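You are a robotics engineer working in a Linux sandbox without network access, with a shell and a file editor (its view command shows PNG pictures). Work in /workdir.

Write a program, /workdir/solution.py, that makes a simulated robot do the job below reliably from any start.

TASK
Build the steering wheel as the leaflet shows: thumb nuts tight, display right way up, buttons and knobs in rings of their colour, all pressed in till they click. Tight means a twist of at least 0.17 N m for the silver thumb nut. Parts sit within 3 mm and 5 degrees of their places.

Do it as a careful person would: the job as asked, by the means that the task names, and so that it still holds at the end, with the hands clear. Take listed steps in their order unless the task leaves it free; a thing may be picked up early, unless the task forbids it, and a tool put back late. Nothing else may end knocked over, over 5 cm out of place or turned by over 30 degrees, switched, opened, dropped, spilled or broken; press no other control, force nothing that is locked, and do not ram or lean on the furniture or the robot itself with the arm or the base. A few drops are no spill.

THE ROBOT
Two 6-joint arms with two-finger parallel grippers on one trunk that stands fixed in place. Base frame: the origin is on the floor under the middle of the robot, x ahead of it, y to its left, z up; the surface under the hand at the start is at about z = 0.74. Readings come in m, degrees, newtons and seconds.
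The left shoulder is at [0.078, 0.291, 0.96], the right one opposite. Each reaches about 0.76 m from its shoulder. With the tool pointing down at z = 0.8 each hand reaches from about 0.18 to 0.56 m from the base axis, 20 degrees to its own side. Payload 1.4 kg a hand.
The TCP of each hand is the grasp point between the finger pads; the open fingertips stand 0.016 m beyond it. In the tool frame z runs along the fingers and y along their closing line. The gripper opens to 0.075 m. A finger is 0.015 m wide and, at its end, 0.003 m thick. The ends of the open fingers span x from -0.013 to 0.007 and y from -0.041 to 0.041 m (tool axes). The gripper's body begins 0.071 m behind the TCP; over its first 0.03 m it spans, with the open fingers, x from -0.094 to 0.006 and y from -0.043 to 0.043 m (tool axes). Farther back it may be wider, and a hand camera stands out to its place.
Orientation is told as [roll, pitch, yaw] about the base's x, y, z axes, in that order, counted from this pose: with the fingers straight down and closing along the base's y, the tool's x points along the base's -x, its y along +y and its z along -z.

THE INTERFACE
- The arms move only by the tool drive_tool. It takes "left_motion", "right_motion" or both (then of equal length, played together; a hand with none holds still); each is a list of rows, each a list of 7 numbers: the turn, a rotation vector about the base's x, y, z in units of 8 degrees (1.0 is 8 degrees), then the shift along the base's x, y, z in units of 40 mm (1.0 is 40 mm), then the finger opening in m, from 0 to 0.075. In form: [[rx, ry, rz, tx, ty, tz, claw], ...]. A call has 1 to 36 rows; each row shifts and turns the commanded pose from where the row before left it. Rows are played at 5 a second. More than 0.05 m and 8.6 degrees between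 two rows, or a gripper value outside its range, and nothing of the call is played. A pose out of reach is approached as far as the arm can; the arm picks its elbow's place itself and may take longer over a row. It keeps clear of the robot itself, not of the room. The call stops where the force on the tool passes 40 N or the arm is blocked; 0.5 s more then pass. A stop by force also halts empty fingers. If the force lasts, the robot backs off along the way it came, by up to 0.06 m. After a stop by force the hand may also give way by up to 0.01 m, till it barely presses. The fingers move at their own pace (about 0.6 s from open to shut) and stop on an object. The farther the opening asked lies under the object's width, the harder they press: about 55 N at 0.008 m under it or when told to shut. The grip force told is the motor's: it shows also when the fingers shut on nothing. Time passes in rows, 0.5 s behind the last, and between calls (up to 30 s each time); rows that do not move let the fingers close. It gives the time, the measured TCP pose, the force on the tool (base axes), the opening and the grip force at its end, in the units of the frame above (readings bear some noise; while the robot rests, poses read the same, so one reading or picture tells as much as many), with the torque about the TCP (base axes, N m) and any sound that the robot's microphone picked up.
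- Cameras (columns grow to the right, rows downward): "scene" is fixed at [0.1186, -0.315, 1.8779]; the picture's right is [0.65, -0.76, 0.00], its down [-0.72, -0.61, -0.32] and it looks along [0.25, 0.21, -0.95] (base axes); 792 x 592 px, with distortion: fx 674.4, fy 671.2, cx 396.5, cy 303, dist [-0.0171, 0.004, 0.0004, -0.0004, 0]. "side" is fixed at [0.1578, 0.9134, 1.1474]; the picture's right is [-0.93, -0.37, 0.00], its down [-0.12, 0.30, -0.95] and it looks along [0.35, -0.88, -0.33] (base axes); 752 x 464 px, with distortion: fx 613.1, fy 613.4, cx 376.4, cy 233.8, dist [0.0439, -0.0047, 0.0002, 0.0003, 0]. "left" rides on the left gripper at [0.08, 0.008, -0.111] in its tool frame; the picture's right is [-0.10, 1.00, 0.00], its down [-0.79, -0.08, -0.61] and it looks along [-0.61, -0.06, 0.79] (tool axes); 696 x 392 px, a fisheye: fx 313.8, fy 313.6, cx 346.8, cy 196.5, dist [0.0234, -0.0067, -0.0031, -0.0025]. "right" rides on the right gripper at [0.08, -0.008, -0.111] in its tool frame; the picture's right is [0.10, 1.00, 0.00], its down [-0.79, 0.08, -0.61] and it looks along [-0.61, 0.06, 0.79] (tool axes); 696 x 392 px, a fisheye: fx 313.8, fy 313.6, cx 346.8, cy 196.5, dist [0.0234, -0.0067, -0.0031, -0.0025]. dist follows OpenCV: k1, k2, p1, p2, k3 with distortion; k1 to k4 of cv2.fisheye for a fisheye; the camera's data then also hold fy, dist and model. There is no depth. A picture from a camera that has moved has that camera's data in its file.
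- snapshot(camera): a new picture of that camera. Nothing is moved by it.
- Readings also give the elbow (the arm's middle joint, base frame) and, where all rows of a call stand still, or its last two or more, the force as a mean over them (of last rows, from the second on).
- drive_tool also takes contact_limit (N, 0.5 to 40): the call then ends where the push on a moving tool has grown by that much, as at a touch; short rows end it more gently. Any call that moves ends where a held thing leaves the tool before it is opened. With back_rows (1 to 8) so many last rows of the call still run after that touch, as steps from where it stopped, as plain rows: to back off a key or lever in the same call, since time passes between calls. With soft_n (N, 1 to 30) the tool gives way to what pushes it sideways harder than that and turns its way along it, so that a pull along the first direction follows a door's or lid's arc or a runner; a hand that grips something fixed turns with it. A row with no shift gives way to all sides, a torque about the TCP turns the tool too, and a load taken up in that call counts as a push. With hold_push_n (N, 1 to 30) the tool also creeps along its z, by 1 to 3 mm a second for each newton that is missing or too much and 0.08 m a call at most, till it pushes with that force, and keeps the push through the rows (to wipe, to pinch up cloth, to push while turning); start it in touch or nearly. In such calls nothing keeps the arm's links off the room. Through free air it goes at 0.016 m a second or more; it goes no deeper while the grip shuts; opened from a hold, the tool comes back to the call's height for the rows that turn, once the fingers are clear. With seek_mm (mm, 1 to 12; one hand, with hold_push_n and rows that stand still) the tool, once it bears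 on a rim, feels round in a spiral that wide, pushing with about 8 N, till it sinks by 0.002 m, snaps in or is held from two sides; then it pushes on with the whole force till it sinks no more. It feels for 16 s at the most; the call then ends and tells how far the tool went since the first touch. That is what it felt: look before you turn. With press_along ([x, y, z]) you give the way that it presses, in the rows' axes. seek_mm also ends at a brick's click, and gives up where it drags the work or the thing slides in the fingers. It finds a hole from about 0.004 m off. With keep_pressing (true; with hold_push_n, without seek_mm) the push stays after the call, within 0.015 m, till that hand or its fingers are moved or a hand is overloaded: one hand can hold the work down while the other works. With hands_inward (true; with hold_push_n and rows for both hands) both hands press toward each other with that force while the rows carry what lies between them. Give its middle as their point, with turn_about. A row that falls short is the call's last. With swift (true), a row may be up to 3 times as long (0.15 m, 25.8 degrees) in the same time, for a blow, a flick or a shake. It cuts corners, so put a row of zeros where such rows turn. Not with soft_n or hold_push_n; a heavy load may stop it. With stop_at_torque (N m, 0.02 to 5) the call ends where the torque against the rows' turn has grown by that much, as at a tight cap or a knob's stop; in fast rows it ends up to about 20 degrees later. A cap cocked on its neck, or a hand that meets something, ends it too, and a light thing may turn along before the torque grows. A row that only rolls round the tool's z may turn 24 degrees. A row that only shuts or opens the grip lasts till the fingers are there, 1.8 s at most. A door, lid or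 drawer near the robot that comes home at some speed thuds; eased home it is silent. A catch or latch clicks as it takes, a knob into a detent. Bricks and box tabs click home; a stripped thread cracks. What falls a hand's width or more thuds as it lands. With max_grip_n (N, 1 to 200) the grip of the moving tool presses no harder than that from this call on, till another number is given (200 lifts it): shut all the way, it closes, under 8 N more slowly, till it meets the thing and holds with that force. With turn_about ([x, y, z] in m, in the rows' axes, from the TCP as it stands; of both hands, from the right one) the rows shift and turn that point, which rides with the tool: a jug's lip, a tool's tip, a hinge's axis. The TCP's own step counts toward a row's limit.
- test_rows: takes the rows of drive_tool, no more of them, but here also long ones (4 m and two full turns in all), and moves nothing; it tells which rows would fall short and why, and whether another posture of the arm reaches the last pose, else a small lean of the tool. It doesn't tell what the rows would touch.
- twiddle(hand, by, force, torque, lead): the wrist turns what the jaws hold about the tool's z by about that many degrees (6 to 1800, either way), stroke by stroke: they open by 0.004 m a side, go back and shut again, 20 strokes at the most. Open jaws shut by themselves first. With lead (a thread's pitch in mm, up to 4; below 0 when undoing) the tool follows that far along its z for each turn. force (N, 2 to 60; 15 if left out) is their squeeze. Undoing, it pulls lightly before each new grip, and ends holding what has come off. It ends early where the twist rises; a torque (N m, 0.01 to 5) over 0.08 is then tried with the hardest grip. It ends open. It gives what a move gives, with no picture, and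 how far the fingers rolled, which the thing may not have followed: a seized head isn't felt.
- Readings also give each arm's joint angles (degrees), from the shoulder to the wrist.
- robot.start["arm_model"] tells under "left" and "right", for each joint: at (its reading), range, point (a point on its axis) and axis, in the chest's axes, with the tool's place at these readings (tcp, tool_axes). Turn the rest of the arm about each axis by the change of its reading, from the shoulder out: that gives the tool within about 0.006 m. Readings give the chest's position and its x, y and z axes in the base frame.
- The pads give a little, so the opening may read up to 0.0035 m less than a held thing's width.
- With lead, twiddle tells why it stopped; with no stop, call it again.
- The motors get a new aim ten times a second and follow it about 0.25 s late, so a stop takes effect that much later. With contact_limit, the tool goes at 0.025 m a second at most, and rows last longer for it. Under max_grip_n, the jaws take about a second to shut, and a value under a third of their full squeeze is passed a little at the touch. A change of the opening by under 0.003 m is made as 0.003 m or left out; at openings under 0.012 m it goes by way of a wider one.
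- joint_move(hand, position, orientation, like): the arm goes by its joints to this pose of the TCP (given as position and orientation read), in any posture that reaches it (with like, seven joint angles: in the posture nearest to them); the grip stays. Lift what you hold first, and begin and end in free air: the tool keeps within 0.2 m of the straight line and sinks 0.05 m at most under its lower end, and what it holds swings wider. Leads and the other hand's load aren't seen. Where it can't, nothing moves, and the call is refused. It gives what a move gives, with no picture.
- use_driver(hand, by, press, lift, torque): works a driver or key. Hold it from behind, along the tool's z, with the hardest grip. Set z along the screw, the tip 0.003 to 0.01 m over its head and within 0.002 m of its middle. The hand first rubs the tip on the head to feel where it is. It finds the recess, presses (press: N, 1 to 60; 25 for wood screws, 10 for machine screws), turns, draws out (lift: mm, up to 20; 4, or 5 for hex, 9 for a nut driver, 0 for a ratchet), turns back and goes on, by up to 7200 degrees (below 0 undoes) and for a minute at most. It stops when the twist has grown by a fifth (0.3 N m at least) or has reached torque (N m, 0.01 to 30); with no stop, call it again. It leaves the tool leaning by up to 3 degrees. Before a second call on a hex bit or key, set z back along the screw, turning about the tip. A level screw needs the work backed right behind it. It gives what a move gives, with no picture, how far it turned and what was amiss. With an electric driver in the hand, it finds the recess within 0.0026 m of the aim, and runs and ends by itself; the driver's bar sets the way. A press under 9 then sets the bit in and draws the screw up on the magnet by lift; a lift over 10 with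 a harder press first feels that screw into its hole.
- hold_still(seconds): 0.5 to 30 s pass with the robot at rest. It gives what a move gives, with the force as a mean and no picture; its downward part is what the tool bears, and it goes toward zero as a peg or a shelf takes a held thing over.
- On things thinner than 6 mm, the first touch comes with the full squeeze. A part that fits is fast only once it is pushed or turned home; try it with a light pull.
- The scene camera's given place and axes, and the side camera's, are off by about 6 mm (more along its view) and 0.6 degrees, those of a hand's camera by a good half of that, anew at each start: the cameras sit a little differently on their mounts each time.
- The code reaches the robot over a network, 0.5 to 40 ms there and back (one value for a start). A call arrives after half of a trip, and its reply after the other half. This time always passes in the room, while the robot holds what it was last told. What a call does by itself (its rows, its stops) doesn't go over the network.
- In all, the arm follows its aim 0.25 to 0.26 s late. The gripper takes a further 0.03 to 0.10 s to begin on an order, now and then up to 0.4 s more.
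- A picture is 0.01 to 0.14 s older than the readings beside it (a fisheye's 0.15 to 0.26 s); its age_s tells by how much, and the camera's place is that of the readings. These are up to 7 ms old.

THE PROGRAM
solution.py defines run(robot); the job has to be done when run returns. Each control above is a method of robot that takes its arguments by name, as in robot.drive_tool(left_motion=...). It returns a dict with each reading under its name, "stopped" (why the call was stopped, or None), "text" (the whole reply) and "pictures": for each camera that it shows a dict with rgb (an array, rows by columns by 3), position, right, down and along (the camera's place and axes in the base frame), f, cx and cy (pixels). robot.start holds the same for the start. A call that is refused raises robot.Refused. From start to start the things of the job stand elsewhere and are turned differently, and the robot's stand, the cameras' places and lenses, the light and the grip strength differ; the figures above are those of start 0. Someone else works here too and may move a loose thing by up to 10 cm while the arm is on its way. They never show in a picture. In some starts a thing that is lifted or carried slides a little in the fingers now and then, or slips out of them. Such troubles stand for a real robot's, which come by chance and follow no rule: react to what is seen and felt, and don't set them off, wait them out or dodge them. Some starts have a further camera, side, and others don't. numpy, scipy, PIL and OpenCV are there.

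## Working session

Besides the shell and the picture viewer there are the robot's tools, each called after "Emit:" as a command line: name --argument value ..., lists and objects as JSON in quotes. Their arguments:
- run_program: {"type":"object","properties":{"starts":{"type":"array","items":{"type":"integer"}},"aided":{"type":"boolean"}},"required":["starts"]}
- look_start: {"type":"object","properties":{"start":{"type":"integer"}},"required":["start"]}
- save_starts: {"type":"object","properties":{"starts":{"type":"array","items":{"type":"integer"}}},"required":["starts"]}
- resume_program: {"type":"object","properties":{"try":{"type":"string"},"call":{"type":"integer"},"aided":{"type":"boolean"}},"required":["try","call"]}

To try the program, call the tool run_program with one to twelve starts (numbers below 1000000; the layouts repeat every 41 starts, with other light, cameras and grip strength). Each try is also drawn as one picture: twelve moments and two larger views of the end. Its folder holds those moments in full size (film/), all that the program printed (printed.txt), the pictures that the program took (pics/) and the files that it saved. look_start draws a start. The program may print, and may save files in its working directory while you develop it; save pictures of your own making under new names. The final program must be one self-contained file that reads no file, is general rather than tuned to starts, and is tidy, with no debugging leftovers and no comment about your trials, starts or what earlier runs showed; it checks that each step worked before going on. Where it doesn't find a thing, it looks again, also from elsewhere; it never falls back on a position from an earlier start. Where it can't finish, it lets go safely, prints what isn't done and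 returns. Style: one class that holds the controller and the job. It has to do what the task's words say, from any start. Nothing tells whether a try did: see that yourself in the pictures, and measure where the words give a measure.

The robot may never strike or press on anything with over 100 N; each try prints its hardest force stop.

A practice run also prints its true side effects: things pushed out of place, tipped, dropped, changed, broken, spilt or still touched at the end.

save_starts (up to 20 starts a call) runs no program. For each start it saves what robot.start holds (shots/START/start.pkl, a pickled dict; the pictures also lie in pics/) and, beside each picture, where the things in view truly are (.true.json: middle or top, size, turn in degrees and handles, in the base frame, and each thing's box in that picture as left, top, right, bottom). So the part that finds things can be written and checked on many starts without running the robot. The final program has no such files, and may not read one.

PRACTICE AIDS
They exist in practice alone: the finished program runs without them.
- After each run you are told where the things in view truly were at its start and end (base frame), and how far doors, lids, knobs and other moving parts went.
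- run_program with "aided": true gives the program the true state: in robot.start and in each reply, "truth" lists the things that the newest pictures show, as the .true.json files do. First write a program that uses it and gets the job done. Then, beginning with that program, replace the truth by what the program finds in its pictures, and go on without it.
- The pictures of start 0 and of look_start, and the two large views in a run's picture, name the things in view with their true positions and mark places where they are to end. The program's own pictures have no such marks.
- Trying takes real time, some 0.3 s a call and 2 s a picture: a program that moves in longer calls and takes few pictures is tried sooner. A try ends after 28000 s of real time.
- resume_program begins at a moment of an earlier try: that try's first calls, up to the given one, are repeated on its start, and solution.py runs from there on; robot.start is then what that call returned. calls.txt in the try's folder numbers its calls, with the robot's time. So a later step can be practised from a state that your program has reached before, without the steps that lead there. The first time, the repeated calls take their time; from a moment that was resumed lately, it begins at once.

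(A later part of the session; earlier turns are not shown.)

```bash
cd /workdir && cat src/p7_core.py
```

```text
# ---------------------------------------------------------------- the controller and the job

PLAY, PLAY_MEMORY, BACKLASH = math.radians(0.35), math.radians(60), math.radians(0.12)
DETOUR = 0.7


def spread_of(*deviations):
    """A pose's covariance from three deviations in mm and three in degrees."""
    return np.diag(np.r_[np.array(deviations[:3]) * MM, np.radians(deviations[3:])] ** 2)


FIT_NOISE = spread_of(0.25, 0.25, 0.25, 0.12, 0.12, 0.12)
SLIDE = spread_of(4, 0.7, 4, 2, 9, 3)


def lever(point, origin):
    """Turns a step about origin into the same step about point."""
    matrix = np.eye(6)
    matrix[:3, 3:] = np.cross(np.eye(3), point - origin).T
    return matrix


def upright(T):
    U, _, V = np.linalg.svd(T[:3, :3])
    return pose(T[:3, 3], U @ V)


def eased(length):
    """The shares of a way of this length after each row; no row goes farther than 1, and the first and last go less."""
    count = 1
    while True:
        speeds = np.minimum(np.minimum(np.arange(1, count + 1) / 2.0, np.arange(count, 0, -1) / 4.0), 1.0)
        if speeds.sum() >= length:
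            return np.cumsum(speeds) / speeds.sum()
        count += 1


def row_length(step):
    return max(np.linalg.norm(step[:3]) / 0.04, math.degrees(np.linalg.norm(step[3:])) / 8, 1e-6)


class Trouble(Exception):
    """A step did not come off."""


class WheelBuilder:
    """Keeps one Kalman filter over the arms' errors, the cameras' mounts and the things' poses, and does the job."""

    def __init__(self, robot):
        self.robot, self.reading = robot, robot.start
        self.fixtures, self.parts = make_fixtures(), make_parts()
        self.things = {item["name"]: item for item in self.fixtures + self.parts}
        self.known, self.seated, self.done, self.blocks = set(), [], [], []
        self.parked, self.calibrated, self.brought, self.clicked = set(), set(), set(), set()
        self.bare = np.zeros(GRID.shape[:2], bool)
        self.failed_holds, self.false_places = ({name: [] for name in self.things} for _ in range(2))
        self.held, self.clicks, self.random = None, 0, np.random.default_rng(0)
        self.opening = {hand: min(max(self.reading[hand + "_grip_width"], 0.0), WIDE_OPEN) for hand in HANDS}
        self.value, self.carrier, self.slot, self.spread = {}, {}, {}, np.zeros((0, 0))
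        self.told_mount, self.angles, self.aim = {}, {}, {}
        for hand in HANDS:
            told = told_tool(self.reading, hand)
            self.angles[hand], self.aim[hand] = arm_angles(hand, told), told
            self.told_mount[hand] = inverse(told) @ upright(told_camera(self.reading["pictures"][hand]))
            self.believe(hand + " offset", np.zeros(6), np.eye(6) * math.radians(2.0) ** 2)
            self.believe(hand + " play", np.zeros(6), np.eye(6) * PLAY ** 2)
            self.believe(hand + " camera", self.told_mount[hand], spread_of(3.5, 2.5, 4, 0.3, 0.3, 0.3), hand)
            self.believe(hand + " fingers", np.eye(4), spread_of(0.1, 0.1, 0.1, 0.05, 0.05, 0.05), hand)

    # ------------------------------------------------------------ what is believed

    def believe(self, name, value, spread, carrier=None, anchor=None):
        """Starts afresh on six unknowns: joint errors, or a pose in the room or in the carrier's tool frame.
        A pose with an anchor is known against that one."""
        if name not in self.slot:
            self.slot[name] = slice(len(self.spread), len(self.spread) + 6)
            self.spread = np.pad(self.spread, (0, 6))
        rows = self.sensitivity(anchor, value[:3, 3]) if anchor else np.zeros((6, len(self.spread)))
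        slot, shared = self.slot[name], rows @ self.spread
        self.spread[slot, :], self.spread[:, slot] = shared, shared.T
        self.spread[slot, slot] = shared @ rows.T + spread
        self.value[name], self.carrier[name] = value, carrier

    def loosen(self, name, spread):
        self.spread[self.slot[name], self.slot[name]] += spread

    def joint_error(self, hand):
        return self.value[hand + " offset"] + self.value[hand + " play"]

    def tool(self, hand):
        return arm_pose(hand, self.angles[hand] + self.joint_error(hand))[0]

    def base(self):
        """The thing that the seats are measured from."""
        return "wheel plate" if "wheel plate" in self.seated else "jig"

    def seat_of(self, part):
        return self.value[self.base()] @ inverse(self.things[self.base()].get("seat", np.eye(4))) @ part["seat"]

    def where(self, name):
        if name in self.seated:
            return self.seat_of(self.things[name])
        carrier = self.carrier[name]
        return self.value[name] if carrier is None else self.tool(carrier) @ self.value[name]

    def resting(self, part):
        """Where a part is; a round one that lies is taken to have its x downward."""
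        T = self.where(part["name"])
        return T @ spin("z", heading(-T[2, :2]) * lies(part, T))

    def centre(self, item):
        return carry(self.where(item["name"]), middle_of(item))

    def sensitivity(self, name, point):
        """How all the unknowns move a point that rides on this pose."""
        rows, carrier = np.zeros((6, len(self.spread))), self.carrier[name]
        frame = np.eye(3)
        if carrier is not None:
            tool, axes = arm_pose(carrier, self.angles[carrier] + self.joint_error(carrier))
            joints = np.array([np.r_[np.cross(axis, point - origin), axis] for origin, axis in axes]).T
            rows[:, self.slot[carrier + " offset"]] = rows[:, self.slot[carrier + " play"]] = joints
            frame = tool[:3, :3]
        rows[:, self.slot[name]] = lever(point, self.where(name)[:3, 3]) @ np.kron(np.eye(2), frame)
        return rows

    def take_reading(self, reply):
        self.reading = reply
        self.clicks += sum(str(reply.get("heard")).count(sound) for sound in ("snap", "click"))
        for hand in HANDS:
            self.follow(hand, told_tool(reply, hand))

    def follow(self, hand, told):
        """The arm is now read at this pose; the farther it went, the less is known of the play in its joints."""
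        angles = arm_angles(hand, told)
        moved = np.maximum(abs(angles - self.angles[hand]) - math.radians(0.1), 0.0)
        kept, slot = math.exp(-np.linalg.norm(moved) / PLAY_MEMORY), self.slot[hand + " play"]
        self.value[hand + " play"] = self.value[hand + " play"] * kept
        self.spread[slot, :] *= kept
        self.spread[:, slot] *= kept
        self.loosen(hand + " play", np.diag((1 - kept ** 2) * PLAY ** 2 + np.minimum(moved, BACKLASH) ** 2))
        self.angles[hand] = angles

    # ------------------------------------------------------------ measuring in pictures

    def snap(self, camera):
        picture = self.robot.snapshot(camera=camera)["pictures"][camera]
        if camera in HANDS:
            self.follow(camera, upright(told_camera(picture)) @ inverse(self.told_mount[camera]))
        elif camera + " camera" not in self.value:
            self.believe(camera + " camera", upright(told_camera(picture)), spread_of(7, 7, 10, 0.6, 0.6, 0.6))
        return {**make_view(picture, self.where(camera + " camera"), self.own_solids(camera)), "name": camera}

    def own_solids(self, camera):
        """The parts of the robot that may stand in a camera's way."""
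        solids = []
        for hand in HANDS:
            tool, axes = arm_pose(hand, self.angles[hand] + self.joint_error(hand))
            solids += moved_shape(tool, gripper_solids(self.reading[hand + "_grip_width"]))
            if hand != camera:
                solids += link_solids(axes) + moved_shape(tool, [prism(rectangle(-94, 103, -45, 45), -190, -90)])
        return solids

    def screens(self, view, but=None):
        """The planes of the solids that may hide a thing from a view's camera."""
        found = [] if but == view["name"] + " fingers" else [body["planes"] for body in self.own_solids(view["name"])]
        for name in sorted(self.known - {but}):
            found += screens_of(self.things[name]["shape"], self.where(name))
        return found

    def relation(self, view, name):
        """How the unknowns move a thing against a view's camera, and the covariance of that."""
        point = self.where(name)[:3, 3]
        rows = self.sensitivity(name, point) - self.sensitivity(view["name"] + " camera", point)
        return rows, rows @ self.spread @ rows.T + spread_of(0.05, 0.05, 0.05, 0.02, 0.02, 0.02)

    def measure(self, view, name, shape=None, tries=0):
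        """Fits a thing's edges to a view within what is known of it, beginning there and at so many random poses around."""
        T, view["camera"] = self.where(name), self.where(view["name"] + " camera")
        (rows, doubt), screens = self.relation(view, name), self.screens(view, name)
        distance = np.linalg.norm(T[:3, 3] - view["camera"][:3, 3])
        reach = int(np.clip(2.5 * math.sqrt(np.trace(doubt[:3, :3])) * view["picture"]["f"] / distance, 5, 26))
        fits = []
        for step in [np.zeros(6), *self.random.multivariate_normal(np.zeros(6), doubt, tries)]:
            fit = fit_shape(view, shape or self.things[name]["shape"], T, doubt, screens, reach, nudge(T, step))
            step = step_between(T, fit["pose"])
            merit = fit["share"] * (fit["count"] >= 20) - 0.004 * step @ np.linalg.solve(doubt, step)
            fits.append({**fit, "rows": rows, "doubt": doubt, "step": step, "merit": merit})
        return max(fits, key=lambda fit: fit["merit"])

    def accept(self, fit):
        """Lets a fit correct all that is believed."""
        rows, doubt, information = fit["rows"], fit["doubt"], fit["information"]
        tempered = np.linalg.solve(np.eye(6) + information @ FIT_NOISE, information)
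        surprise = np.linalg.solve(np.eye(6) + information @ FIT_NOISE, (inverse(doubt) + information) @ fit["step"])
        damping, gain = inverse(np.eye(6) + tempered @ doubt), self.spread @ rows.T
        change = gain @ damping @ surprise
        self.spread = self.spread - gain @ damping @ tempered @ gain.T
        self.spread = (self.spread + self.spread.T) / 2
        for name, slot in self.slot.items():
            value = self.value[name]
            self.value[name] = value + change[slot] if value.ndim == 1 else nudge(value, change[slot])

    def observe(self, view, name, slack=np.zeros((6, 6)), least=0.45, shape=None):
        """Measures a thing and, if enough of its edges are found, believes the result. It may have moved by the slack."""
        fit = self.measure(view, name, shape)
        if fit["merit"] < 0.85 and fit["count"]:
            self.loosen(name, slack)
            wider = self.measure(view, name, shape, 12)
            if wider["merit"] > max(fit["merit"] + 0.08, least):
                fit = wider
            else:
                self.loosen(name, -slack)
        if fit["merit"] > least:
            self.accept(fit)
        return fit["merit"] > least

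    # ------------------------------------------------------------ finding things

    def tops(self):
        names = [name for name in self.things if name in self.known and (name in self.seated or "seat" not in self.things[name])]
        return [(self.where(name), self.things[name]["top"]) for name in names if "top" in self.things[name]]

    def sockets(self, item):
        """Where a part may stand in holes: on a board, or at its seat once it has been brought there."""
        return [self.where(board["name"]) @ T for board in self.fixtures if board["name"] in self.known
                for kind, T in board.get("sockets", ()) if kind == item.get("kind")] + (
            [self.seat_of(item) @ shift(z=item["proud"] / 2)] if item["name"] in self.brought else [])

    def spot(self, view, items, near=None):
        """Looks for these things in a view and believes those that show clearly, the large ones first."""
        view["camera"] = self.where(view["name"] + " camera")
        eye, found = view["camera"][:3, 3], []
        before = {item["name"]: self.where(item["name"])[:3, 3] for item in items if item["name"] in self.value}
        self.known -= {item["name"] for item in items}

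        def is_hidden(item, T, screens):
            point = carry(T, middle_of(item))[None]
            return any(hidden(eye, point, planes, 0.0)[0] or (planes @ np.r_[point[0], 1]).max() < 1.5 * MM for planes in screens)

        for _, group in itertools.groupby(items, lambda item: (item.get("kind") is None, item.get("kind") == "plate")):
            candidates, screens = [], self.screens(view)
            for item in group:
                tops = self.tops() if "seat" in item else ()
                blind = screens_of(self.things["leaflet"]["shape"], self.where("leaflet")) if "leaflet" in self.known else ()
                options = sightings(view, item, tops, self.sockets(item), near, blind)
                for option in [option for option in options if not is_hidden(item, option["pose"], screens)][:10]:
                    fit = fit_shape(view, item["shape"], option["pose"], spread_of(3, 3, 0.1, 0.1, 0.1, 4), screens, 6)
                    score, place = option["paint"] * (0.5 + 0.5 * min(fit["share"], 1.0)), fit["pose"][:3, 3]
                    stayed = np.linalg.norm(place - before.get(item["name"], 0.0)) < 0.025
                    if near or all(np.linalg.norm(place - false) > 0.025 for false in self.false_places[item["name"]]):
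                        candidates.append({**option, **fit, "item": item, "score": score, "rank": score * (1.3 if stayed else 1.0)})
            for best in sorted(candidates, key=lambda option: -option["rank"]):
                name = best["item"]["name"]
                if best["score"] > 0.4 and name not in self.known and not is_hidden(best["item"], best["pose"], self.screens(view)):
                    self.note(view, best)
                    found.append(name)
        return found

    def note(self, view, sighting):
        name, tilt = sighting["item"]["name"], 9 if lies(sighting["item"], sighting["pose"]) else 0.2
        self.believe(name, sighting["pose"], spread_of(25, 25, 0.4, tilt, tilt, 9))
        self.known.add(name)
        rows, doubt = self.relation(view, name)
        firm = sighting["information"] + inverse(spread_of(3, 3, 3, 30, 30, 30))
        self.accept({"rows": rows, "doubt": doubt, "information": firm, "step": np.zeros(6)})

    def look_at(self, hand, target, yaw=0.0, pitch=10.0, distance=0.2):
        """A view of a point from the hand's camera, taken as nearly from this way and distance as the arm can."""
        yaws, pitches, distances = combinations(range(-120, 121, 15), range(-20, 61, 10), distance * np.array([1, 1.2, 1.5, 2]))
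        leans = tool_pose((0, 0, 0), heading(target - shoulder_of(hand)) + yaws, pitches)
        cameras = leans @ self.value[hand + " camera"]
        poses = pose(target - unit(cameras[:, :3, 2] - 0.25 * cameras[:, :3, 1]) * distances[:, None] - cameras[:, :3, 3]) @ leans
        ease = self.ease(hand, shift(z=-0.02) @ poses, WIDE_OPEN, self.obstacles())
        cost = ((yaws - yaw) / 40) ** 2 + ((pitches - pitch) / 35) ** 2 + ((distances - distance) / 0.08) ** 2 + 100 * np.maximum(0.5 - ease, 0)
        self.opening[hand] = WIDE_OPEN
        if ease[cost.argmin()] > 0:
            self.travel(hand, poses[cost.argmin()])
        return self.snap(hand)

    def take_turn(self, hand):
        """Makes room for this hand and, the first time, learns its errors from several views of the work."""
        self.park(other(hand))
        if hand not in self.calibrated and "jig" in self.known:
            for yaw, pitch, distance in ((0, 0, 0.3), (45, 20, 0.24), (80, -10, 0.28), (0, 35, 0.22), (-45, 20, 0.24), (-80, -10, 0.26)):
                view = self.look_at(hand, carry(self.where("jig"), (0, -0.025, 0.03)), yaw, pitch, distance)
                self.observe(view, hand + " fingers", least=0.3, shape=finger_edges(self.reading[hand + "_grip_width"]))
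                if self.observe(view, self.base()):
                    self.calibrated.add(hand)

    def distrust(self, hand):
        """Has this hand learn its errors anew."""
        self.calibrated.discard(hand)
        self.loosen(hand + " offset", np.eye(6) * math.radians(0.7) ** 2)

    def views_of_the_bench(self):
        """Views that show the whole bench between them: from above with the arms aside, then from the hands."""
        for hand in HANDS:
            self.park(hand)
        yield self.snap("scene")
        for hand in HANDS:
            self.take_turn(hand)
            for angle, reach in ((30, 0.4), (0, 0.55), (-30, 0.5), (-45, 0.33), (-5, 0.3)):
                target = shoulder_of(hand) * (1, 1, 0) + carry(spin("z", angle * side_of(hand)), (reach, 0, TABLE))
                yield self.look_at(hand, target, 0, 0, 0.33)
                if angle == 0:
                    yield self.snap("scene")

    def search(self, items):
        """Looks all over the bench until these things are found."""
        self.known -= {item["name"] for item in items}
        for view in self.views_of_the_bench():
            self.spot(view, [item for item in items if item["name"] not in self.known])
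            if view["name"] == "scene":
                bench = (seen_at(view, colours_of(view)["bench"], GRID) > 0.5).astype(np.uint8)
                self.bare |= cv2.morphologyEx(bench, cv2.MORPH_CLOSE, np.ones((25, 25))) > 0
            if all(item["name"] in self.known for item in items):
                return
        for item in items:
            self.false_places[item["name"]].clear()

    def inspect(self, hand, part):
        """Looks closely at a part from two sides, and at what is around it."""
        name, target = part["name"], self.centre(part)
        distance = 0.19 + np.linalg.norm(corners_of(part["shape"]), axis=1).max()
        sightings_left = 2
        for yaw in (40, -40, 0, 80):
            view = self.look_at(hand, target, yaw, 10, distance)
            for item in self.fixtures[1:3] + [self.things[self.base()]]:
                if item["name"] in self.known and np.linalg.norm(self.centre(item) - target) < 0.2:
                    self.observe(view, item["name"], least=0.6)
            if sightings_left < 2 and self.observe(view, name):
                break
            if self.spot(view, [part], (target, 0.13)):
                sightings_left -= 1
                target = self.centre(part)
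                if not sightings_left:
                    break
        if name not in self.known:
            self.false_places[name].append(target)
            raise Trouble(f"the {name} is not where it was")
        for item in self.parts:
            if item["name"] in self.known - {name, *self.seated} and np.linalg.norm(self.centre(item) - target) < 0.07:
                self.observe(view, item["name"], least=0.6)
```

```bash
cd /workdir && cat src/p8_job.py
```

```text
    # ------------------------------------------------------------ moving

    def told_for(self, hand, T):
        """What the arm reads when its tool truly is at T."""
        return arm_pose(hand, arm_angles(hand, T) - self.joint_error(hand))[0]

    def drive(self, hand, path, trust=0.0, **options):
        """Plays a row for each of these read poses. Trust says how far the reading at the end tells where the arm rests."""
        steps = np.array([step_between(A, B) for A, B in zip([self.aim[hand], *path], path)])
        rows = np.column_stack([np.degrees(steps[:, 3:]) / 8, steps[:, :3] / 0.04, np.full(len(path), self.opening[hand])])
        self.parked.discard(hand)
        for first in range(0, len(rows), 36):
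            self.take_reading(self.robot.drive_tool(**{hand + "_motion": rows[first:first + 36].tolist()}, **options))
            if self.reading["stopped"] or any("out of reach" in key for key in self.reading):
                trust = 1.0
                break
        self.aim[hand] = nudge(path[-1], trust * step_between(path[-1], told_tool(self.reading, hand)))
        if self.held and self.held["hand"] == hand and self.reading[hand + "_grip_width"] < 0.55 * self.held["width"]:
            name = self.held["part"]["name"]
            self.let_go(self.where(name))
            self.known.discard(name)
            raise Trouble(f"the {name} slipped out of the fingers")
        return self.reading

    def glide(self, hand, T, pace=0.12, trust=0.7, **options):
        """Goes straight to a true pose; pace is the share of a full row that each row may take."""
        step = step_between(self.aim[hand], self.told_for(hand, T))
        path = [nudge(self.aim[hand], share * step) for share in eased(row_length(step) / pace)]
        return self.drive(hand, path + path[-1:], trust, **options)

    def sink(self, hand, T, pace=0.12, force=15):
        """Glides down to a true pose, but no farther than to a touch."""
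        return self.glide(hand, T, pace, contact_limit=force)

    def obstacles(self, but=()):
        boxes = list(self.blocks)
        for name in sorted(self.known - set(but)):
            if self.carrier[name] is None:
                boxes += boxes_of(self.things[name]["shape"], self.where(name))
        return boxes

    def gap_to_robot(self, hand, poses, points):
        """How far these points on the tool stay off the robot, truly and as its readings have it."""
        told = arm_pose(hand, arm_angles(hand, poses) - self.joint_error(hand))[0]
        return np.minimum(clearance(poses, points, ROBOT_BOXES, 0.03), clearance(told, points, ROBOT_BOXES, 0.03))

    def travel(self, hand, T):
        """Goes to a true pose by way of the joints, rising and swinging out as far as it takes to clear everything."""
        points = np.concatenate(gripper_points(self.opening[hand]))
        if self.held and self.held["hand"] == hand:
            part = self.held["part"]
            points = np.concatenate([points, carry(self.value[part["name"]], corners_of(part["shape"])[::3])])
        boxes, ends, error = self.obstacles(), np.array([self.tool(hand), T]), self.joint_error(hand)
        best, floor = None, ends[:, 2, 3].min()
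        for height, bulge in itertools.product(np.arange(floor, max(floor + 0.01, 1.02), 0.02), (0.0, 0.06)):
            raised = arm_angles(hand, shift(z=np.maximum(height - ends[:, 2, 3], 0.0)) @ ends)
            halfway = arm_pose(hand, raised.mean(0))[0]
            halfway[:2, 3] += bulge * unit(halfway[:3, 3] - shoulder_of(hand))[:2]
            corners = np.array([arm_angles(hand, ends[0]), raised[0], arm_angles(hand, halfway), raised[1], arm_angles(hand, T)]) - error
            corners[1:] = np.clip(corners[1:], LOWEST_ANGLES + 0.02, HIGHEST_ANGLES - 0.02)
            legs = [np.linspace(a, b, int(np.degrees(abs(b - a)).max() / 3) + 2)[1:] for a, b in zip(corners, corners[1:])]
            crossing = arm_pose(hand, np.concatenate([corners[1:2], *legs[1:3]]) + error)[0]
            gap = min(clearance(crossing, points, boxes).min(), lowest(crossing, points).min() - TABLE,
                      self.gap_to_robot(hand, crossing, points).min() * 3)
            if best is None or gap > best[0] + 1 * MM:
                best = gap, legs
            if gap > 0.025:
                break
        way = [self.aim[hand], *arm_pose(hand, np.concatenate(best[1]))[0]]
        steps = [step_between(A, B) for A, B in zip(way, way[1:])]
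        ends = np.cumsum([row_length(step) for step in steps])
        places = np.interp(eased(ends[-1] / 0.9) * ends[-1], np.r_[0, ends], np.arange(len(way)))
        path = [nudge(way[index], (place - index) * steps[index])
                for place, index in zip(places, np.minimum(places.astype(int), len(steps) - 1))]
        if self.drive(hand, path + path[-1:], 0.4)["stopped"]:
            raise Trouble("the arm was stopped on its way")

    def grasp(self, hand, opening):
        self.opening[hand] = min(opening, WIDE_OPEN)
        return self.drive(hand, [self.aim[hand]])[hand + "_grip_width"]

    def park(self, hand):
        if hand not in self.parked:
            self.travel(hand, tool_pose((0.17, 0.56 * side_of(hand), 0.97), 70 * side_of(hand), 8))
            self.parked.add(hand)

    def rise(self, hand, height, pace=0.4):
        self.glide(hand, shift(z=height) @ self.tool(hand), pace)

    def push(self, hand, force, rows=6, **options):
        """Presses straight down with this force."""
        return self.drive(hand, [self.aim[hand]] * rows, 1.0, hold_push_n=force, press_along=[0, 0, -1], **options)

    # ------------------------------------------------------------ planning

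    def ease(self, hand, poses, openings, boxes):
        """How easily the hand takes each of these poses: 1 with room to spare, below 0 not at all."""
        error = self.joint_error(hand)
        room = np.minimum(*(joint_room(arm_angles(hand, shift(z=rise) @ poses) - error) for rise in (0.0, 0.035)))
        result = np.minimum(room / 16, 1.0)
        sizes = np.round(np.minimum(np.broadcast_to(openings, len(poses)), WIDE_OPEN) / 0.003)
        for size in np.unique(sizes[result > 0]):
            chosen = (result > 0) & (sizes == size)
            tools, (fingers, body) = poses[chosen], gripper_points(size * 0.003)
            finger_gap = np.minimum(clearance(shift(z=3 * MM) @ tools, fingers, boxes, 0.005), lowest(tools, fingers) - TABLE + 3 * MM)
            body_gap = np.minimum.reduce([clearance(tools, body, boxes, 0.016), lowest(tools, body) - TABLE, self.gap_to_robot(hand, tools, body)])
            result[chosen] = np.minimum.reduce([result[chosen], finger_gap / 0.004, body_gap / 0.015])
        return result

    def costs(self, hand, places, ways, boxes, spare=SPARE, least=0.1):
        """What it costs to hold a part at each place in each of these ways, with the fingers open by spare more."""
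        poses = (places[:, None] @ ways["poses"]).reshape(-1, 4, 4)
        ease = self.ease(hand, poses, np.tile(ways["widths"] + spare, len(places)), boxes)
        cost = 1.5 * (1 - ease) ** 2 + 0.06 * abs(arm_angles(hand, poses)[:, 5]) + np.where(ease > least, 0.0, np.inf)
        return cost.reshape(len(places), len(ways["poses"]))

    def taking_costs(self, hand, part, places, ways, boxes):
        """The same for a part's own holds, which are made for a part that stands level or for a round one that lies."""
        suits = np.where(ways["lying"], lies(part, places)[:, None], places[:, 2:3, 2] > 0.97)
        return np.where(suits, self.costs(hand, places, ways, boxes) + ways["fault"], np.inf)

    def seats(self, part):
        return self.seat_of(part) @ spin("z", part["turns"])

    def seating_costs(self, hand, part, ways, boxes):
        """What it costs to seat a part in each of its turns and each of these ways."""
        raised = {**ways, "poses": shift(z=overhang(ways)) @ ways["poses"]}
        engages = (ways["poses"][:, 2, 2] < -0.22) & (overhang(ways) < part["depth"] - 1.5 * MM)
        return np.where(engages, self.costs(hand, self.seats(part), raised, boxes, 0.008, 0.22), np.inf)

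    def assembly(self, part):
        """Boxes around all that is built before a part's turn."""
        earlier = self.parts[:[item["name"] for item in self.parts].index(part["name"])]
        return [box for item in earlier if item["kind"] != part["kind"] or item["kind"] == "plate"
                for box in boxes_of(item["shape"], self.seat_of(item))]

    def free_places(self, part):
        """Poses on bare bench, among the other things and in reach, in which a part may be laid down."""
        points, corners = GRID[::6, ::6].reshape(-1, 3), corners_of(part["shape"])
        size = np.linalg.norm(corners[:, :2], axis=1).max()
        boxes = self.obstacles([part["name"]]) + self.assembly(self.parts[-1]) + ROBOT_BOXES
        room = cv2.distanceTransform(self.bare.astype(np.uint8), cv2.DIST_L2, 5)[::6, ::6].ravel() * GRID_STEP
        room = np.minimum(room, clearance(pose(points), np.zeros((1, 3)), boxes, 0.2))
        reach = np.min([abs(np.linalg.norm((points - shoulder_of(hand))[:, :2], axis=1) - 0.33) for hand in HANDS], axis=0)
        merit = np.where((room > 0.022 + 0.3 * size) & (reach < 0.25), np.minimum(room - size, 0.045) - reach / 10, -np.inf)
        rests = [spin("z", yaw) @ rest for rest in (part["rests"][index] for index in part["lay"])
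                 for yaw in ((0,) if is_round(part) and not lies(part, rest) else range(0, 360, 20))]
        places = []
        while len(places) < 24 * len(rests) and merit.max() > -np.inf:
            point = points[merit.argmax()]
            places += [pose(point) @ rest for rest in rests]
            merit[np.linalg.norm(points - point, axis=1) < 0.055] = -np.inf
        places = np.array(places).reshape(-1, 4, 4)
        return places[clearance(places, np.concatenate([corners, corners / 2]), boxes) > 0.014]

    def stopovers(self, part, boxes):
        """Free places for a part, and what it costs to bring it from each to its seat, with one more stop at most."""
        places, ways, tables = self.free_places(part), part["holds"], []
        for hand in HANDS:
            seating, useful = self.seating_costs(hand, part, ways, boxes).min(0), ways["lying"].copy()
            for cost in (seating + ways["fault"], ways["fault"] + 0.3 * self.random.random(len(seating))):
                useful[np.argsort(cost)[:40]] = True
            tables.append((self.taking_costs(hand, part, places, some(ways, useful), boxes), seating[useful]))
        taking, seating = (np.concatenate(column, -1) for column in zip(*tables))
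        onward = (taking + (taking + seating).min(1, keepdims=True)).min(0, initial=np.inf) + DETOUR
        return places, (taking + np.minimum(seating, onward)).min(1) + DETOUR

    def plan(self, part, aside, favourite=None):
        """The hand and the hold to take a part with, for its seat or for a place from which it is easier to; None if there is none."""
        T, now = self.resting(part), self.obstacles([part["name"]])
        later, options = now + self.assembly(part) * aside, []

        def offer(hand, ways, costs, straight):
            costs = costs + 0.3 * (favourite == other(hand))
            for failed_hand, failed in self.failed_holds[part["name"]]:
                costs += 0.4 * (failed_hand == hand) * (np.linalg.norm((T @ ways["poses"] - failed) * (1, 1, 1, 30), axis=(1, 2)) < 0.7)
            if len(costs):
                options.append({**some(ways, costs.argmin()), "hand": hand, "cost": costs.min(), "straight": straight})

        def cheapest():
            return min(options, key=lambda option: option["cost"], default={"cost": np.inf})

        taking = {hand: self.taking_costs(hand, part, T[None], part["holds"], now)[0] for hand in HANDS}
        for hand in HANDS * (not aside):
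            offer(hand, part["holds"], taking[hand] + self.seating_costs(hand, part, part["holds"], now).min(0), True)
        if cheapest()["cost"] > DETOUR + 0.4 and min(costs.min() for costs in taking.values()) < np.inf:
            places, remaining = self.stopovers(part, later)
            for hand in HANDS:
                best = np.argsort(taking[hand])[:min(60, np.isfinite(taking[hand]).sum())]
                laying = self.costs(hand, places, some(part["holds"], best), later) + remaining[:, None]
                offer(hand, some(part["holds"], best), taking[hand][best] + laying.min(0, initial=np.inf), False)
        if cheapest()["cost"] > 2.2 and "core" in part:
            ways = rough_holds(part, T, top_under(T[:3, 3], self.tops())[0])
            for hand in HANDS:
                offer(hand, ways, self.costs(hand, T[None], ways, now)[0] + ways["fault"] + 2.0, False)
        return cheapest() if cheapest()["cost"] < np.inf else None

    def plan_load(self, aside):
        """Where to take the held part: a free place, or None for its seat."""
        hand, part = self.held["hand"], self.held["part"]
        way, boxes = self.load_way(), self.obstacles() + self.assembly(part) * aside
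        straight = self.seating_costs(hand, part, way, boxes).min() if self.held["square"] and not aside else np.inf
        if straight < 1.0:
            return None
        places, remaining = self.stopovers(part, boxes)
        laying = self.costs(hand, places, way, boxes)[:, 0] + np.minimum(remaining, 9.0)
        if min(straight, laying.min(initial=np.inf)) == np.inf:
            raise Trouble(f"the {part['name']} is held askew")
        return None if straight < laying.min(initial=np.inf) else places[laying.argmin()]

    def plan_drag(self, part):
        """The hand, its first pose and its way for dragging a part, and where that part will end as it trails behind."""
        T, boxes, corners = self.resting(part), self.obstacles([part["name"]]), corners_of(part["shape"])
        top, long = np.r_[self.centre(part)[:2], carry(T, corners)[:, 2].max()], "core" in part and not is_round(part)
        drags, options = [], []
        for angle, length, sign in itertools.product(range(0, 360, 15), (0.03, 0.05, 0.07), (1, -1)[:1 + long]):
            move = carry(spin("z", angle), (length, 0, 0))
            lead = sign * unit(T[:3, 0] * (1, 1, 0)) * 0.028 if long else unit(move) * 0.5 * max(corners[:, 0].max() - 0.012, 0.0)
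            tail, path = top - lead, []
            for spot in np.linspace(top + lead, top + lead + move, 8):
                tail = spot - unit(spot - tail) * 2 * np.linalg.norm(lead)
                path.append(pose(spot) @ spin("z", long * (heading(spot - tail) - heading(lead))) @ pose(-top - lead) @ T)
            gaps = clearance(np.array(path), corners, boxes, 0.004)
            if gaps.min() >= gaps[0] and unit(lead) @ unit(move) > -0.4:
                for hand in HANDS:
                    out = (path[-1][:3, 3] - shoulder_of(hand)) * (1, 1, 0)
                    effort = abs(np.linalg.norm(out) - 0.35) + 0.07 * long * abs(unit(out) @ path[-1][:3, 1])
                    drags.append((effort + 0.01 * self.random.random(), hand, top + lead, move, path[-1]))
        leans = touching(tool_pose((0, 0, 0), *combinations(range(0, 360, 15), range(-20, 51, 10), range(-70, 71, 10))))
        for effort, hand, spot, move, end in sorted(drags, key=lambda drag: drag[0])[:16]:
            costs = self.costs(hand, pose([spot, spot + move]), {"poses": leans, "widths": np.zeros(len(leans))}, boxes, 0.0)
            costs = costs.max(0) + leans[:, 2, 2]
            options.append((costs.min() + 30 * effort, hand, pose(spot) @ leans[costs.argmin()], move, end))
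        best = min(options, key=lambda option: option[0], default=[np.inf])
        if best[0] == np.inf:
            raise Trouble(f"no hand reaches the {part['name']}")
        return best[1:]

    def load_way(self):
        return one_way(inverse(self.value[self.held["part"]["name"]]), self.held["width"])

    def is_hemmed_in(self, part):
        """Whether what is built before a part's turn would cover it or make it hard to take."""
        gone = [item["name"] for item in self.parts if item["kind"] != part["kind"]] + [part["name"]]
        now, built, T = self.obstacles(gone), self.assembly(part), self.resting(part)
        rough = rough_holds(part, T, top_under(T[:3, 3], self.tops())[0]) if "core" in part else some(part["holds"], [])

        def easiest(boxes):
            return min(np.r_[self.taking_costs(hand, part, T[None], part["holds"], boxes)[0],
                             self.costs(hand, T[None], rough, boxes)[0] + rough["fault"] + DETOUR].min() for hand in HANDS)

        return clearance(T[None], corners_of(part["shape"]), built)[0] < 0.002 or easiest(now + built) >= max(easiest(now) + 0.3, 1.0)
```

```bash
cd /workdir && cat src/p9_steps.py
```

```text
    # ------------------------------------------------------------ taking and laying down

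    def locate(self, part, aside):
        """Looks closely at a part with the hand that is to take it, and gives the plan for that."""
        if part["name"] not in self.known:
            self.search([part])
        if part["name"] not in self.known:
            raise Trouble(f"the {part['name']} is nowhere to be seen")
        way, looked = self.plan(part, aside), []
        hand = way["hand"] if way else min(HANDS, key=lambda hand: np.linalg.norm(self.centre(part) - shoulder_of(hand)))
        while hand not in looked:
            looked.append(hand)
            self.take_turn(hand)
            self.inspect(hand, part)
            way = self.plan(part, aside, hand)
            hand = way["hand"] if way else hand
        self.take_turn(hand)
        return way

    def approach(self, hand, name, hold, opening):
        """Brings the tool to just over a pose on a thing, looking at that thing on the way down."""
        def above(height):
            T = self.resting(self.things[name]) @ hold
            return pose(height * unit(UP - T[2, 1] * T[:3, 1])) @ T

        self.opening[hand] = min(opening, WIDE_OPEN)
        self.travel(hand, above(0.045))
        for height in (0.022, 0.011):
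            if not self.observe(self.snap(hand), name):
                raise Trouble(f"the {name} does not show under the fingers")
            self.sink(hand, above(height), 0.15)
        return above

    def pick(self, part, way):
        """Takes a part in the planned way, lifts it and sees how it sits in the fingers."""
        name, hand = part["name"], way["hand"]
        self.failed_holds[name].append((hand, self.resting(part) @ way["poses"]))
        above = self.approach(hand, name, way["poses"], way["widths"] + SPARE)
        self.sink(hand, above(0.0), force=8)
        if self.tool(hand)[2, 3] > above(0.007)[2, 3]:
            raise Trouble(f"the fingers met something beside the {name}")
        source, width = self.resting(part), self.grasp(hand, 0.0)
        in_hand = inverse(self.tool(hand)) @ source
        if not 0.8 * part["holds"]["widths"].min() - 1 * MM < width < 1.1 * way["widths"] + 3 * MM:
            self.grasp(hand, way["widths"] + SPARE)
            raise Trouble(f"the fingers did not shut on the {name}")
        self.believe(name, in_hand, spread_of(1.5, 1.5, 1.5, 2, 3, 2), hand)
        self.held = {"hand": hand, "part": part, "width": width, "taken at": self.tool(hand), "square": False}
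        if source[2, 3] > TABLE + 0.018 and "blocks" in part:
            self.blocks.append(box_around(carry(source, at_height(part["blocks"], 0) * MM), heading(source[:3, 0])))
        self.rise(hand, 0.035, 0.3)
        self.held["width"] = self.reading[hand + "_grip_width"]
        square = squared(part, in_hand, self.held["width"])
        self.held["square"] = square is not None
        if self.held["square"]:
            self.believe(name, square, spread_of(1.5, 1.0, 1.5, 1.5, 3, 1.5), hand)
        self.observe(self.snap(hand), name, SLIDE if self.held["square"] else spread_of(3, 3, 3, 12, 12, 12))
        self.failed_holds[name].pop()

    def drag(self, part):
        """Draws a part that no hand can take into easier reach, with the shut fingers on its top."""
        name, T = part["name"], self.resting(part)
        hand, start, move, end = self.plan_drag(part)
        self.take_turn(hand)
        above = self.approach(hand, name, inverse(T) @ start, 0.0)
        self.sink(hand, above(-0.005), 0.08, 4)
        self.glide(hand, pose(move) @ self.tool(hand), 0.1, 1.0, hold_push_n=3, press_along=[0, 0, -1])
        self.rise(hand, 0.04)
        self.believe(name, end, spread_of(20, 20, 3, 5, 5, 20))

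    def load_at(self, T, height=0.0):
        """The tool's pose that puts the held part this high over the pose T."""
        return shift(z=height) @ T @ inverse(self.value[self.held["part"]["name"]])

    def let_go(self, T):
        """The held part is at T from now on."""
        self.believe(self.held["part"]["name"], T, spread_of(3, 3, 3, 3, 3, 5), anchor=self.held["hand"] + " fingers")
        self.held = None

    def release(self, T):
        hand, width = self.held["hand"], self.held["width"]
        self.let_go(T)
        self.grasp(hand, width + 0.011)
        self.rise(hand, 0.04)

    def lay_down(self, place):
        """Sets the held part down at this pose, by feel."""
        hand, name = self.held["hand"], self.held["part"]["name"]
        self.travel(hand, self.load_at(place, 0.03))
        self.observe(self.snap(hand), name, SLIDE)
        self.sink(hand, self.load_at(place, 0.012))
        self.sink(hand, self.load_at(place, -0.004), 0.06, 3)
        self.release(place)

    # ------------------------------------------------------------ seating

    def see_base(self, view):
        return self.observe(view, self.base(), spread_of(0.6, 0.6, 0.3, 0.2, 0.2, 0.5))

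    def look_at_work(self, hand):
        """Measures the held part and the work in one view, and tells whether the work showed."""
        view, name = self.snap(hand), self.held["part"]["name"]
        self.loosen(name, spread_of(0.2, 0.1, 0.2, 0.2, 0.4, 0.2))
        self.observe(view, name, SLIDE)
        return self.see_base(view)

    def height_over_seat(self):
        """How high the held part is seen over its seat; the arm may be bent by a load, so nothing is learnt from it."""
        hand, part = self.held["hand"], self.held["part"]
        value, spread = dict(self.value), self.spread.copy()
        self.loosen(hand + " play", np.eye(6) * PLAY ** 2)
        self.look_at_work(hand)
        height = self.where(part["name"])[2, 3] - self.seat_of(part)[2, 3]
        self.value, self.spread = value, spread
        return height

    def insert(self):
        """Brings the held part over its seat and lets it find its way in."""
        hand, part, clicks = self.held["hand"], self.held["part"], self.clicks
        depth, proud = part["depth"], max(part["proud"], overhang(self.load_way())[0] * (part["kind"] != "plate"))
        twist = spin("z", part["turns"][self.seating_costs(hand, part, self.load_way(), self.obstacles()).argmin()])

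        def above(height):
            return self.load_at(self.seat_of(part) @ twist, height)

        def is_in():
            return self.clicks > clicks or self.height_over_seat() < proud + min(3.5 * MM, 0.55 * (depth - proud))

        self.travel(hand, above(depth + 0.04))
        self.brought.add(part["name"])
        for width in (4, 6, 8):
            seen = self.look_at_work(hand)
            for height in (0.018, 0.009):
                self.sink(hand, above(depth + height), 0.15)
                seen |= self.look_at_work(hand)
            if not seen:
                self.distrust(hand)
                raise Trouble(f"the seat of the {part['name']} does not show")
            self.sink(hand, above(depth + 0.004), 0.05)
            self.sink(hand, above(proud - 0.004), 0.08, 4)
            if is_in():
                return
            self.push(hand, 8, 2, seek_mm=width)
            if is_in():
                return
            self.push(hand, 2)
            self.rise(hand, max(above(depth + 0.025)[2, 3] - self.tool(hand)[2, 3], 0.005), 0.15)
        raise Trouble(f"the {part['name']} does not go in")

    def seat(self):
        """Seats the held part, and presses it home at once if the hold suits that."""
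        hand, part, clicks = self.held["hand"], self.held["part"], self.clicks
        self.insert()
        for force in (20, 30):
            if part["kind"] in CLICKING and self.clicks == clicks and self.tool(hand)[2, 2] < -0.86:
                self.push(hand, force)
        if self.clicks > clicks:
            self.clicked.add(part["name"])
        self.push(hand, 2)
        self.release(self.where(part["name"]))
        return hand

    def seen_at_seat(self, hand, part):
        """How far a part is seen from its seat, in the room's axes; None where it does not show there."""
        view = self.snap(hand)
        self.see_base(view)
        view["camera"], seat = self.where(hand + " camera"), self.seat_of(part)
        screens, doubt = self.screens(view, part["name"]), spread_of(0.6, 0.6, 4, 1.5, 1.5, 1)
        fits = [fit_shape(view, part["shape"], seat, doubt, screens, 6, shift(z=z) @ seat) for z in np.arange(0, 0.013, 0.003)]
        fit = max(fits, key=lambda fit: fit["share"])
        return step_between(seat, fit["pose"]) if fit["share"] > 0.45 and fit["count"] > 15 else None

    def confirm(self, hand, part, slack=3 * MM):
        """Counts a part as seated if it is seen down at its seat, from where the hand is or from elsewhere."""
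        name, point = part["name"], self.seat_of(part)[:3, 3]
        if name in self.seated:
            self.seated.remove(name)
        self.known.add(name)
        self.believe(name, self.seat_of(part), spread_of(0.5, 0.5, 0.5, 0.3, 0.3, 1), anchor=self.base())
        for yaw in (None, 50, -50):
            if yaw is not None:
                self.look_at(hand, point, yaw, 20, 0.17 + np.linalg.norm(corners_of(part["shape"]), axis=1).max())
            off = self.seen_at_seat(hand, part)
            if off is not None and off[2] < part["proud"] + slack:
                self.believe(name, nudge(self.seat_of(part), off), spread_of(0.5, 0.5, 0.5, 0.3, 0.3, 1), anchor=self.base())
                self.seated.append(name)
                return
        self.clicked.discard(name)
        raise Trouble(f"the {name} does not sit at its seat")

    def press_home(self, part):
        """Presses on a seated part with the shut fingers until it clicks, and gives the hand that did."""
        point, clicks = self.seat_of(part)[:3, 3] + corners_of(part["shape"])[:, 2].max() * UP, self.clicks
        leans = touching(tool_pose((0, 0, 0), *combinations(ANY_TURN, range(-12, 51, 6))))
        way = {"poses": leans, "widths": np.zeros(len(leans))}
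        costs = {hand: self.costs(hand, pose([point + 4 * MM * UP]), way, self.obstacles(), 0.0)[0] + 3 * leans[:, 2, 2]
                 + 0.2 * (hand in self.parked) for hand in HANDS}
        hand = min(HANDS, key=lambda hand: costs[hand].min())
        if costs[hand].min() == np.inf:
            raise Trouble(f"no hand can press the {part['name']}")
        on_base = inverse(self.where(self.base())) @ pose(point) @ leans[costs[hand].argmin()]
        self.take_turn(hand)
        above = self.approach(hand, self.base(), on_base, 0.0)
        self.sink(hand, above(-0.006), 0.08, 4)
        for force in (18, 30):
            if self.clicks == clicks:
                self.push(hand, force)
        if self.clicks == clicks:
            self.drive(hand, [shift(z=-depth * MM) @ self.aim[hand] for depth in range(3, 31, 3)], 1.0)
        if self.clicks > clicks:
            self.clicked.add(part["name"])
        self.rise(hand, 0.045)
        return hand

    # ------------------------------------------------------------ tightening

    def plan_strokes(self, part):
        """The hand, its hold on a nut that is on its stud, and the yaws between which it can turn that nut."""
        boxes, options = self.obstacles([part["name"]]), []
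        for hand, hold in itertools.product(HANDS, holds([((0, 0), 0, 22, 0)], [4], range(2, 57, 4))["poses"]):
            place = pose(self.seat_of(part)[:3, 3])
            yaws = heading(place[:3, 3] - shoulder_of(hand)) + np.arange(-115, 116, 5)
            free = self.ease(hand, place @ spin("z", yaws) @ hold, 0.036, boxes) > 0.4
            for good, run in itertools.groupby(zip(yaws, free), lambda pair: pair[1]):
                span = [yaw for yaw, _ in run]
                merit = min(span[-1] - span[0], 180) + 200 * -hold[2, 2] - 30 * (hand in self.parked)
                if good and span[-1] - span[0] >= 20:
                    middle, half = np.mean(span), min(span[-1] - span[0], 180) / 2
                    options.append((merit, hand, hold, middle + half, middle - half))
        if not options:
            raise Trouble(f"no hand can turn the {part['name']}")
        return max(options, key=lambda option: option[0])[1:]

    def tighten(self, part):
        """Runs a nut down stroke by stroke, and tightens it until it holds well over the twist that is asked."""
        hand, hold, first, last = self.plan_strokes(part)
        rate, squeeze, yaw, turned = 14 * min(1.0, 0.1 / (0.06 + 0.22 * np.linalg.norm(hold[:2, 2]))), 0.018, (first + last) / 2, 0.0

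        def at(angle):
            return pose(self.seat_of(part)[:3, 3]) @ spin("z", angle) @ hold

        def swing(start, end, opening, wait, pace=rate, trust=0.0, **options):
            self.opening[hand] = opening
            shares = np.r_[np.zeros(wait), eased(abs(end - start) / pace), [1.0] * (trust > 0)]
            self.drive(hand, [self.told_for(hand, at(start + share * (end - start))) for share in shares], trust, swift=True, **options)
            return start + wrap(heading(self.tool(hand)[:3, 1]) - heading(at((start + end) / 2)[:3, 1])) + (end - start) / 2

        def twists(opening, enough=np.inf):
            """The twists at the wrist after each of some short steps."""
            steps, found = np.linspace(*(first + last) / 2 + np.array([1, -1]) * min(20, (first - last) / 2), 5), []
            swing(yaw, steps[0], 0.036, 1, trust=0.4)
            for start, end in zip(steps, steps[1:]):
                reached = swing(start, end, opening, 3 * (not found), 5)
                found.append(self.reading[hand + "_torque"][2])
                if found[-1] > enough:
                    break
            return reached, max(found)

        self.take_turn(hand)
        self.approach(hand, self.base(), inverse(self.where(self.base())) @ at(yaw), 0.036)
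        self.sink(hand, at(yaw))
        yaw, idle = twists(0.036)
        while turned < 11 * 360:
            swing(yaw, first, 0.036, 1, trust=0.4)
            yaw = swing(first, last, squeeze, 2, stop_at_torque=0.3)
            turned += max(first - yaw, 20)
            squeeze += np.clip((self.reading[hand + "_gripper_force"] - 24) * 0.07 * MM, -0.5 * MM, 0.5 * MM)
            if self.reading["stopped"] or turned > 6.3 * 360:
                yaw, twist = twists(squeeze - 3.5 * MM, idle + 0.3)
                if twist > idle + 0.3:
                    break
        self.grasp(hand, 0.036)
        self.rise(hand, 0.04)
        self.confirm(hand, part)
        if turned >= 11 * 360 or self.value[part["name"]][2, 3] > self.seat_of(part)[2, 3] + 2.5 * MM:
            raise Trouble(f"the {part['name']} is not tight")

    # ------------------------------------------------------------ the job

    def recover(self):
        """Gets the hands clear, and lays down what they hold."""
        for hand in HANDS:
            if hand not in self.parked:
                self.rise(hand, 0.04)
        if self.held:
            try:
                place = self.plan_load(True)
            except Trouble:
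                place = self.held["taken at"] @ self.value[self.held["part"]["name"]]
            self.lay_down(place)

    def advance(self, part, aside):
        """Moves a part on by one step: within reach, to a better place, or to its seat and fast."""
        name = part["name"]
        if name not in self.seated:
            way = self.locate(part, aside)
            if np.linalg.norm(self.where(name)[:3, 3] - self.seat_of(part)[:3, 3]) < part["proud"] + 3 * MM:
                hand = min(HANDS, key=lambda hand: hand in self.parked)
            elif way is None:
                return self.drag(part)
            else:
                self.pick(part, way)
                place = self.plan_load(aside)
                if place is not None:
                    return self.lay_down(place)
                hand = self.seat()
            self.confirm(hand, part)
        if part["kind"] == "nut":
            self.tighten(part)
        elif part["kind"] in CLICKING and name not in self.clicked:
            self.confirm(self.press_home(part), part)
            if name not in self.clicked:
                raise Trouble(f"the {name} did not click")
        self.done.append(name)

    def work_on(self, part, aside=False):
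        """Advances a part and tells whether that went well; if not, gets ready for another try."""
        try:
            self.advance(part, aside)
            return True
        except (Trouble, self.robot.Refused) as trouble:
            print(f"Trying again: {trouble}.")
        for _ in range(3):
            try:
                self.recover()
                break
            except (Trouble, self.robot.Refused):
                continue
        return False

    def survey(self):
        self.search(self.fixtures + self.parts)
        if "jig" not in self.known:
            raise Trouble("the jig is nowhere to be seen")
        corners = np.concatenate([carry(self.where(name), corners_of(self.things[name]["shape"])) for name in self.known])
        among = np.zeros(self.bare.shape, np.uint8)
        cv2.fillConvexPoly(among, cv2.convexHull(((corners - GRID[0, 0])[:, :2] / GRID_STEP).astype(np.int32)), 1)
        self.bare &= among > 0

    def build(self):
        self.survey()
        for part in self.parts[1:]:
            for _ in range(4):
                if part["name"] not in self.known or not self.is_hemmed_in(part):
                    break
                self.work_on(part, aside=True)
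        for _, step in itertools.groupby(self.parts, lambda part: part["name"] if part["kind"] == "plate" else part["kind"]):
            waiting = [(part, 9) for part in step]
            while waiting:
                part, tries = waiting.pop(0)
                went_well = self.work_on(part)
                if part["name"] not in self.done:
                    if not tries:
                        raise Trouble(f"the {part['name']} could not be fitted")
                    waiting.insert(0 if went_well else len(waiting), (part, tries - 1))

    def run(self):
        try:
            self.build()
        except (Trouble, self.robot.Refused) as trouble:
            print(f"Stopped: {trouble}.")
        if self.held:
            self.release(self.where(self.held["part"]["name"]))
        for hand in HANDS:
            self.park(hand)
        missing = [part["name"] for part in self.parts if part["name"] not in self.done]
        print("Not done: " + ", ".join(missing) + "." if missing else "The steering wheel is built.")


def run(robot):
    WheelBuilder(robot).run()
```

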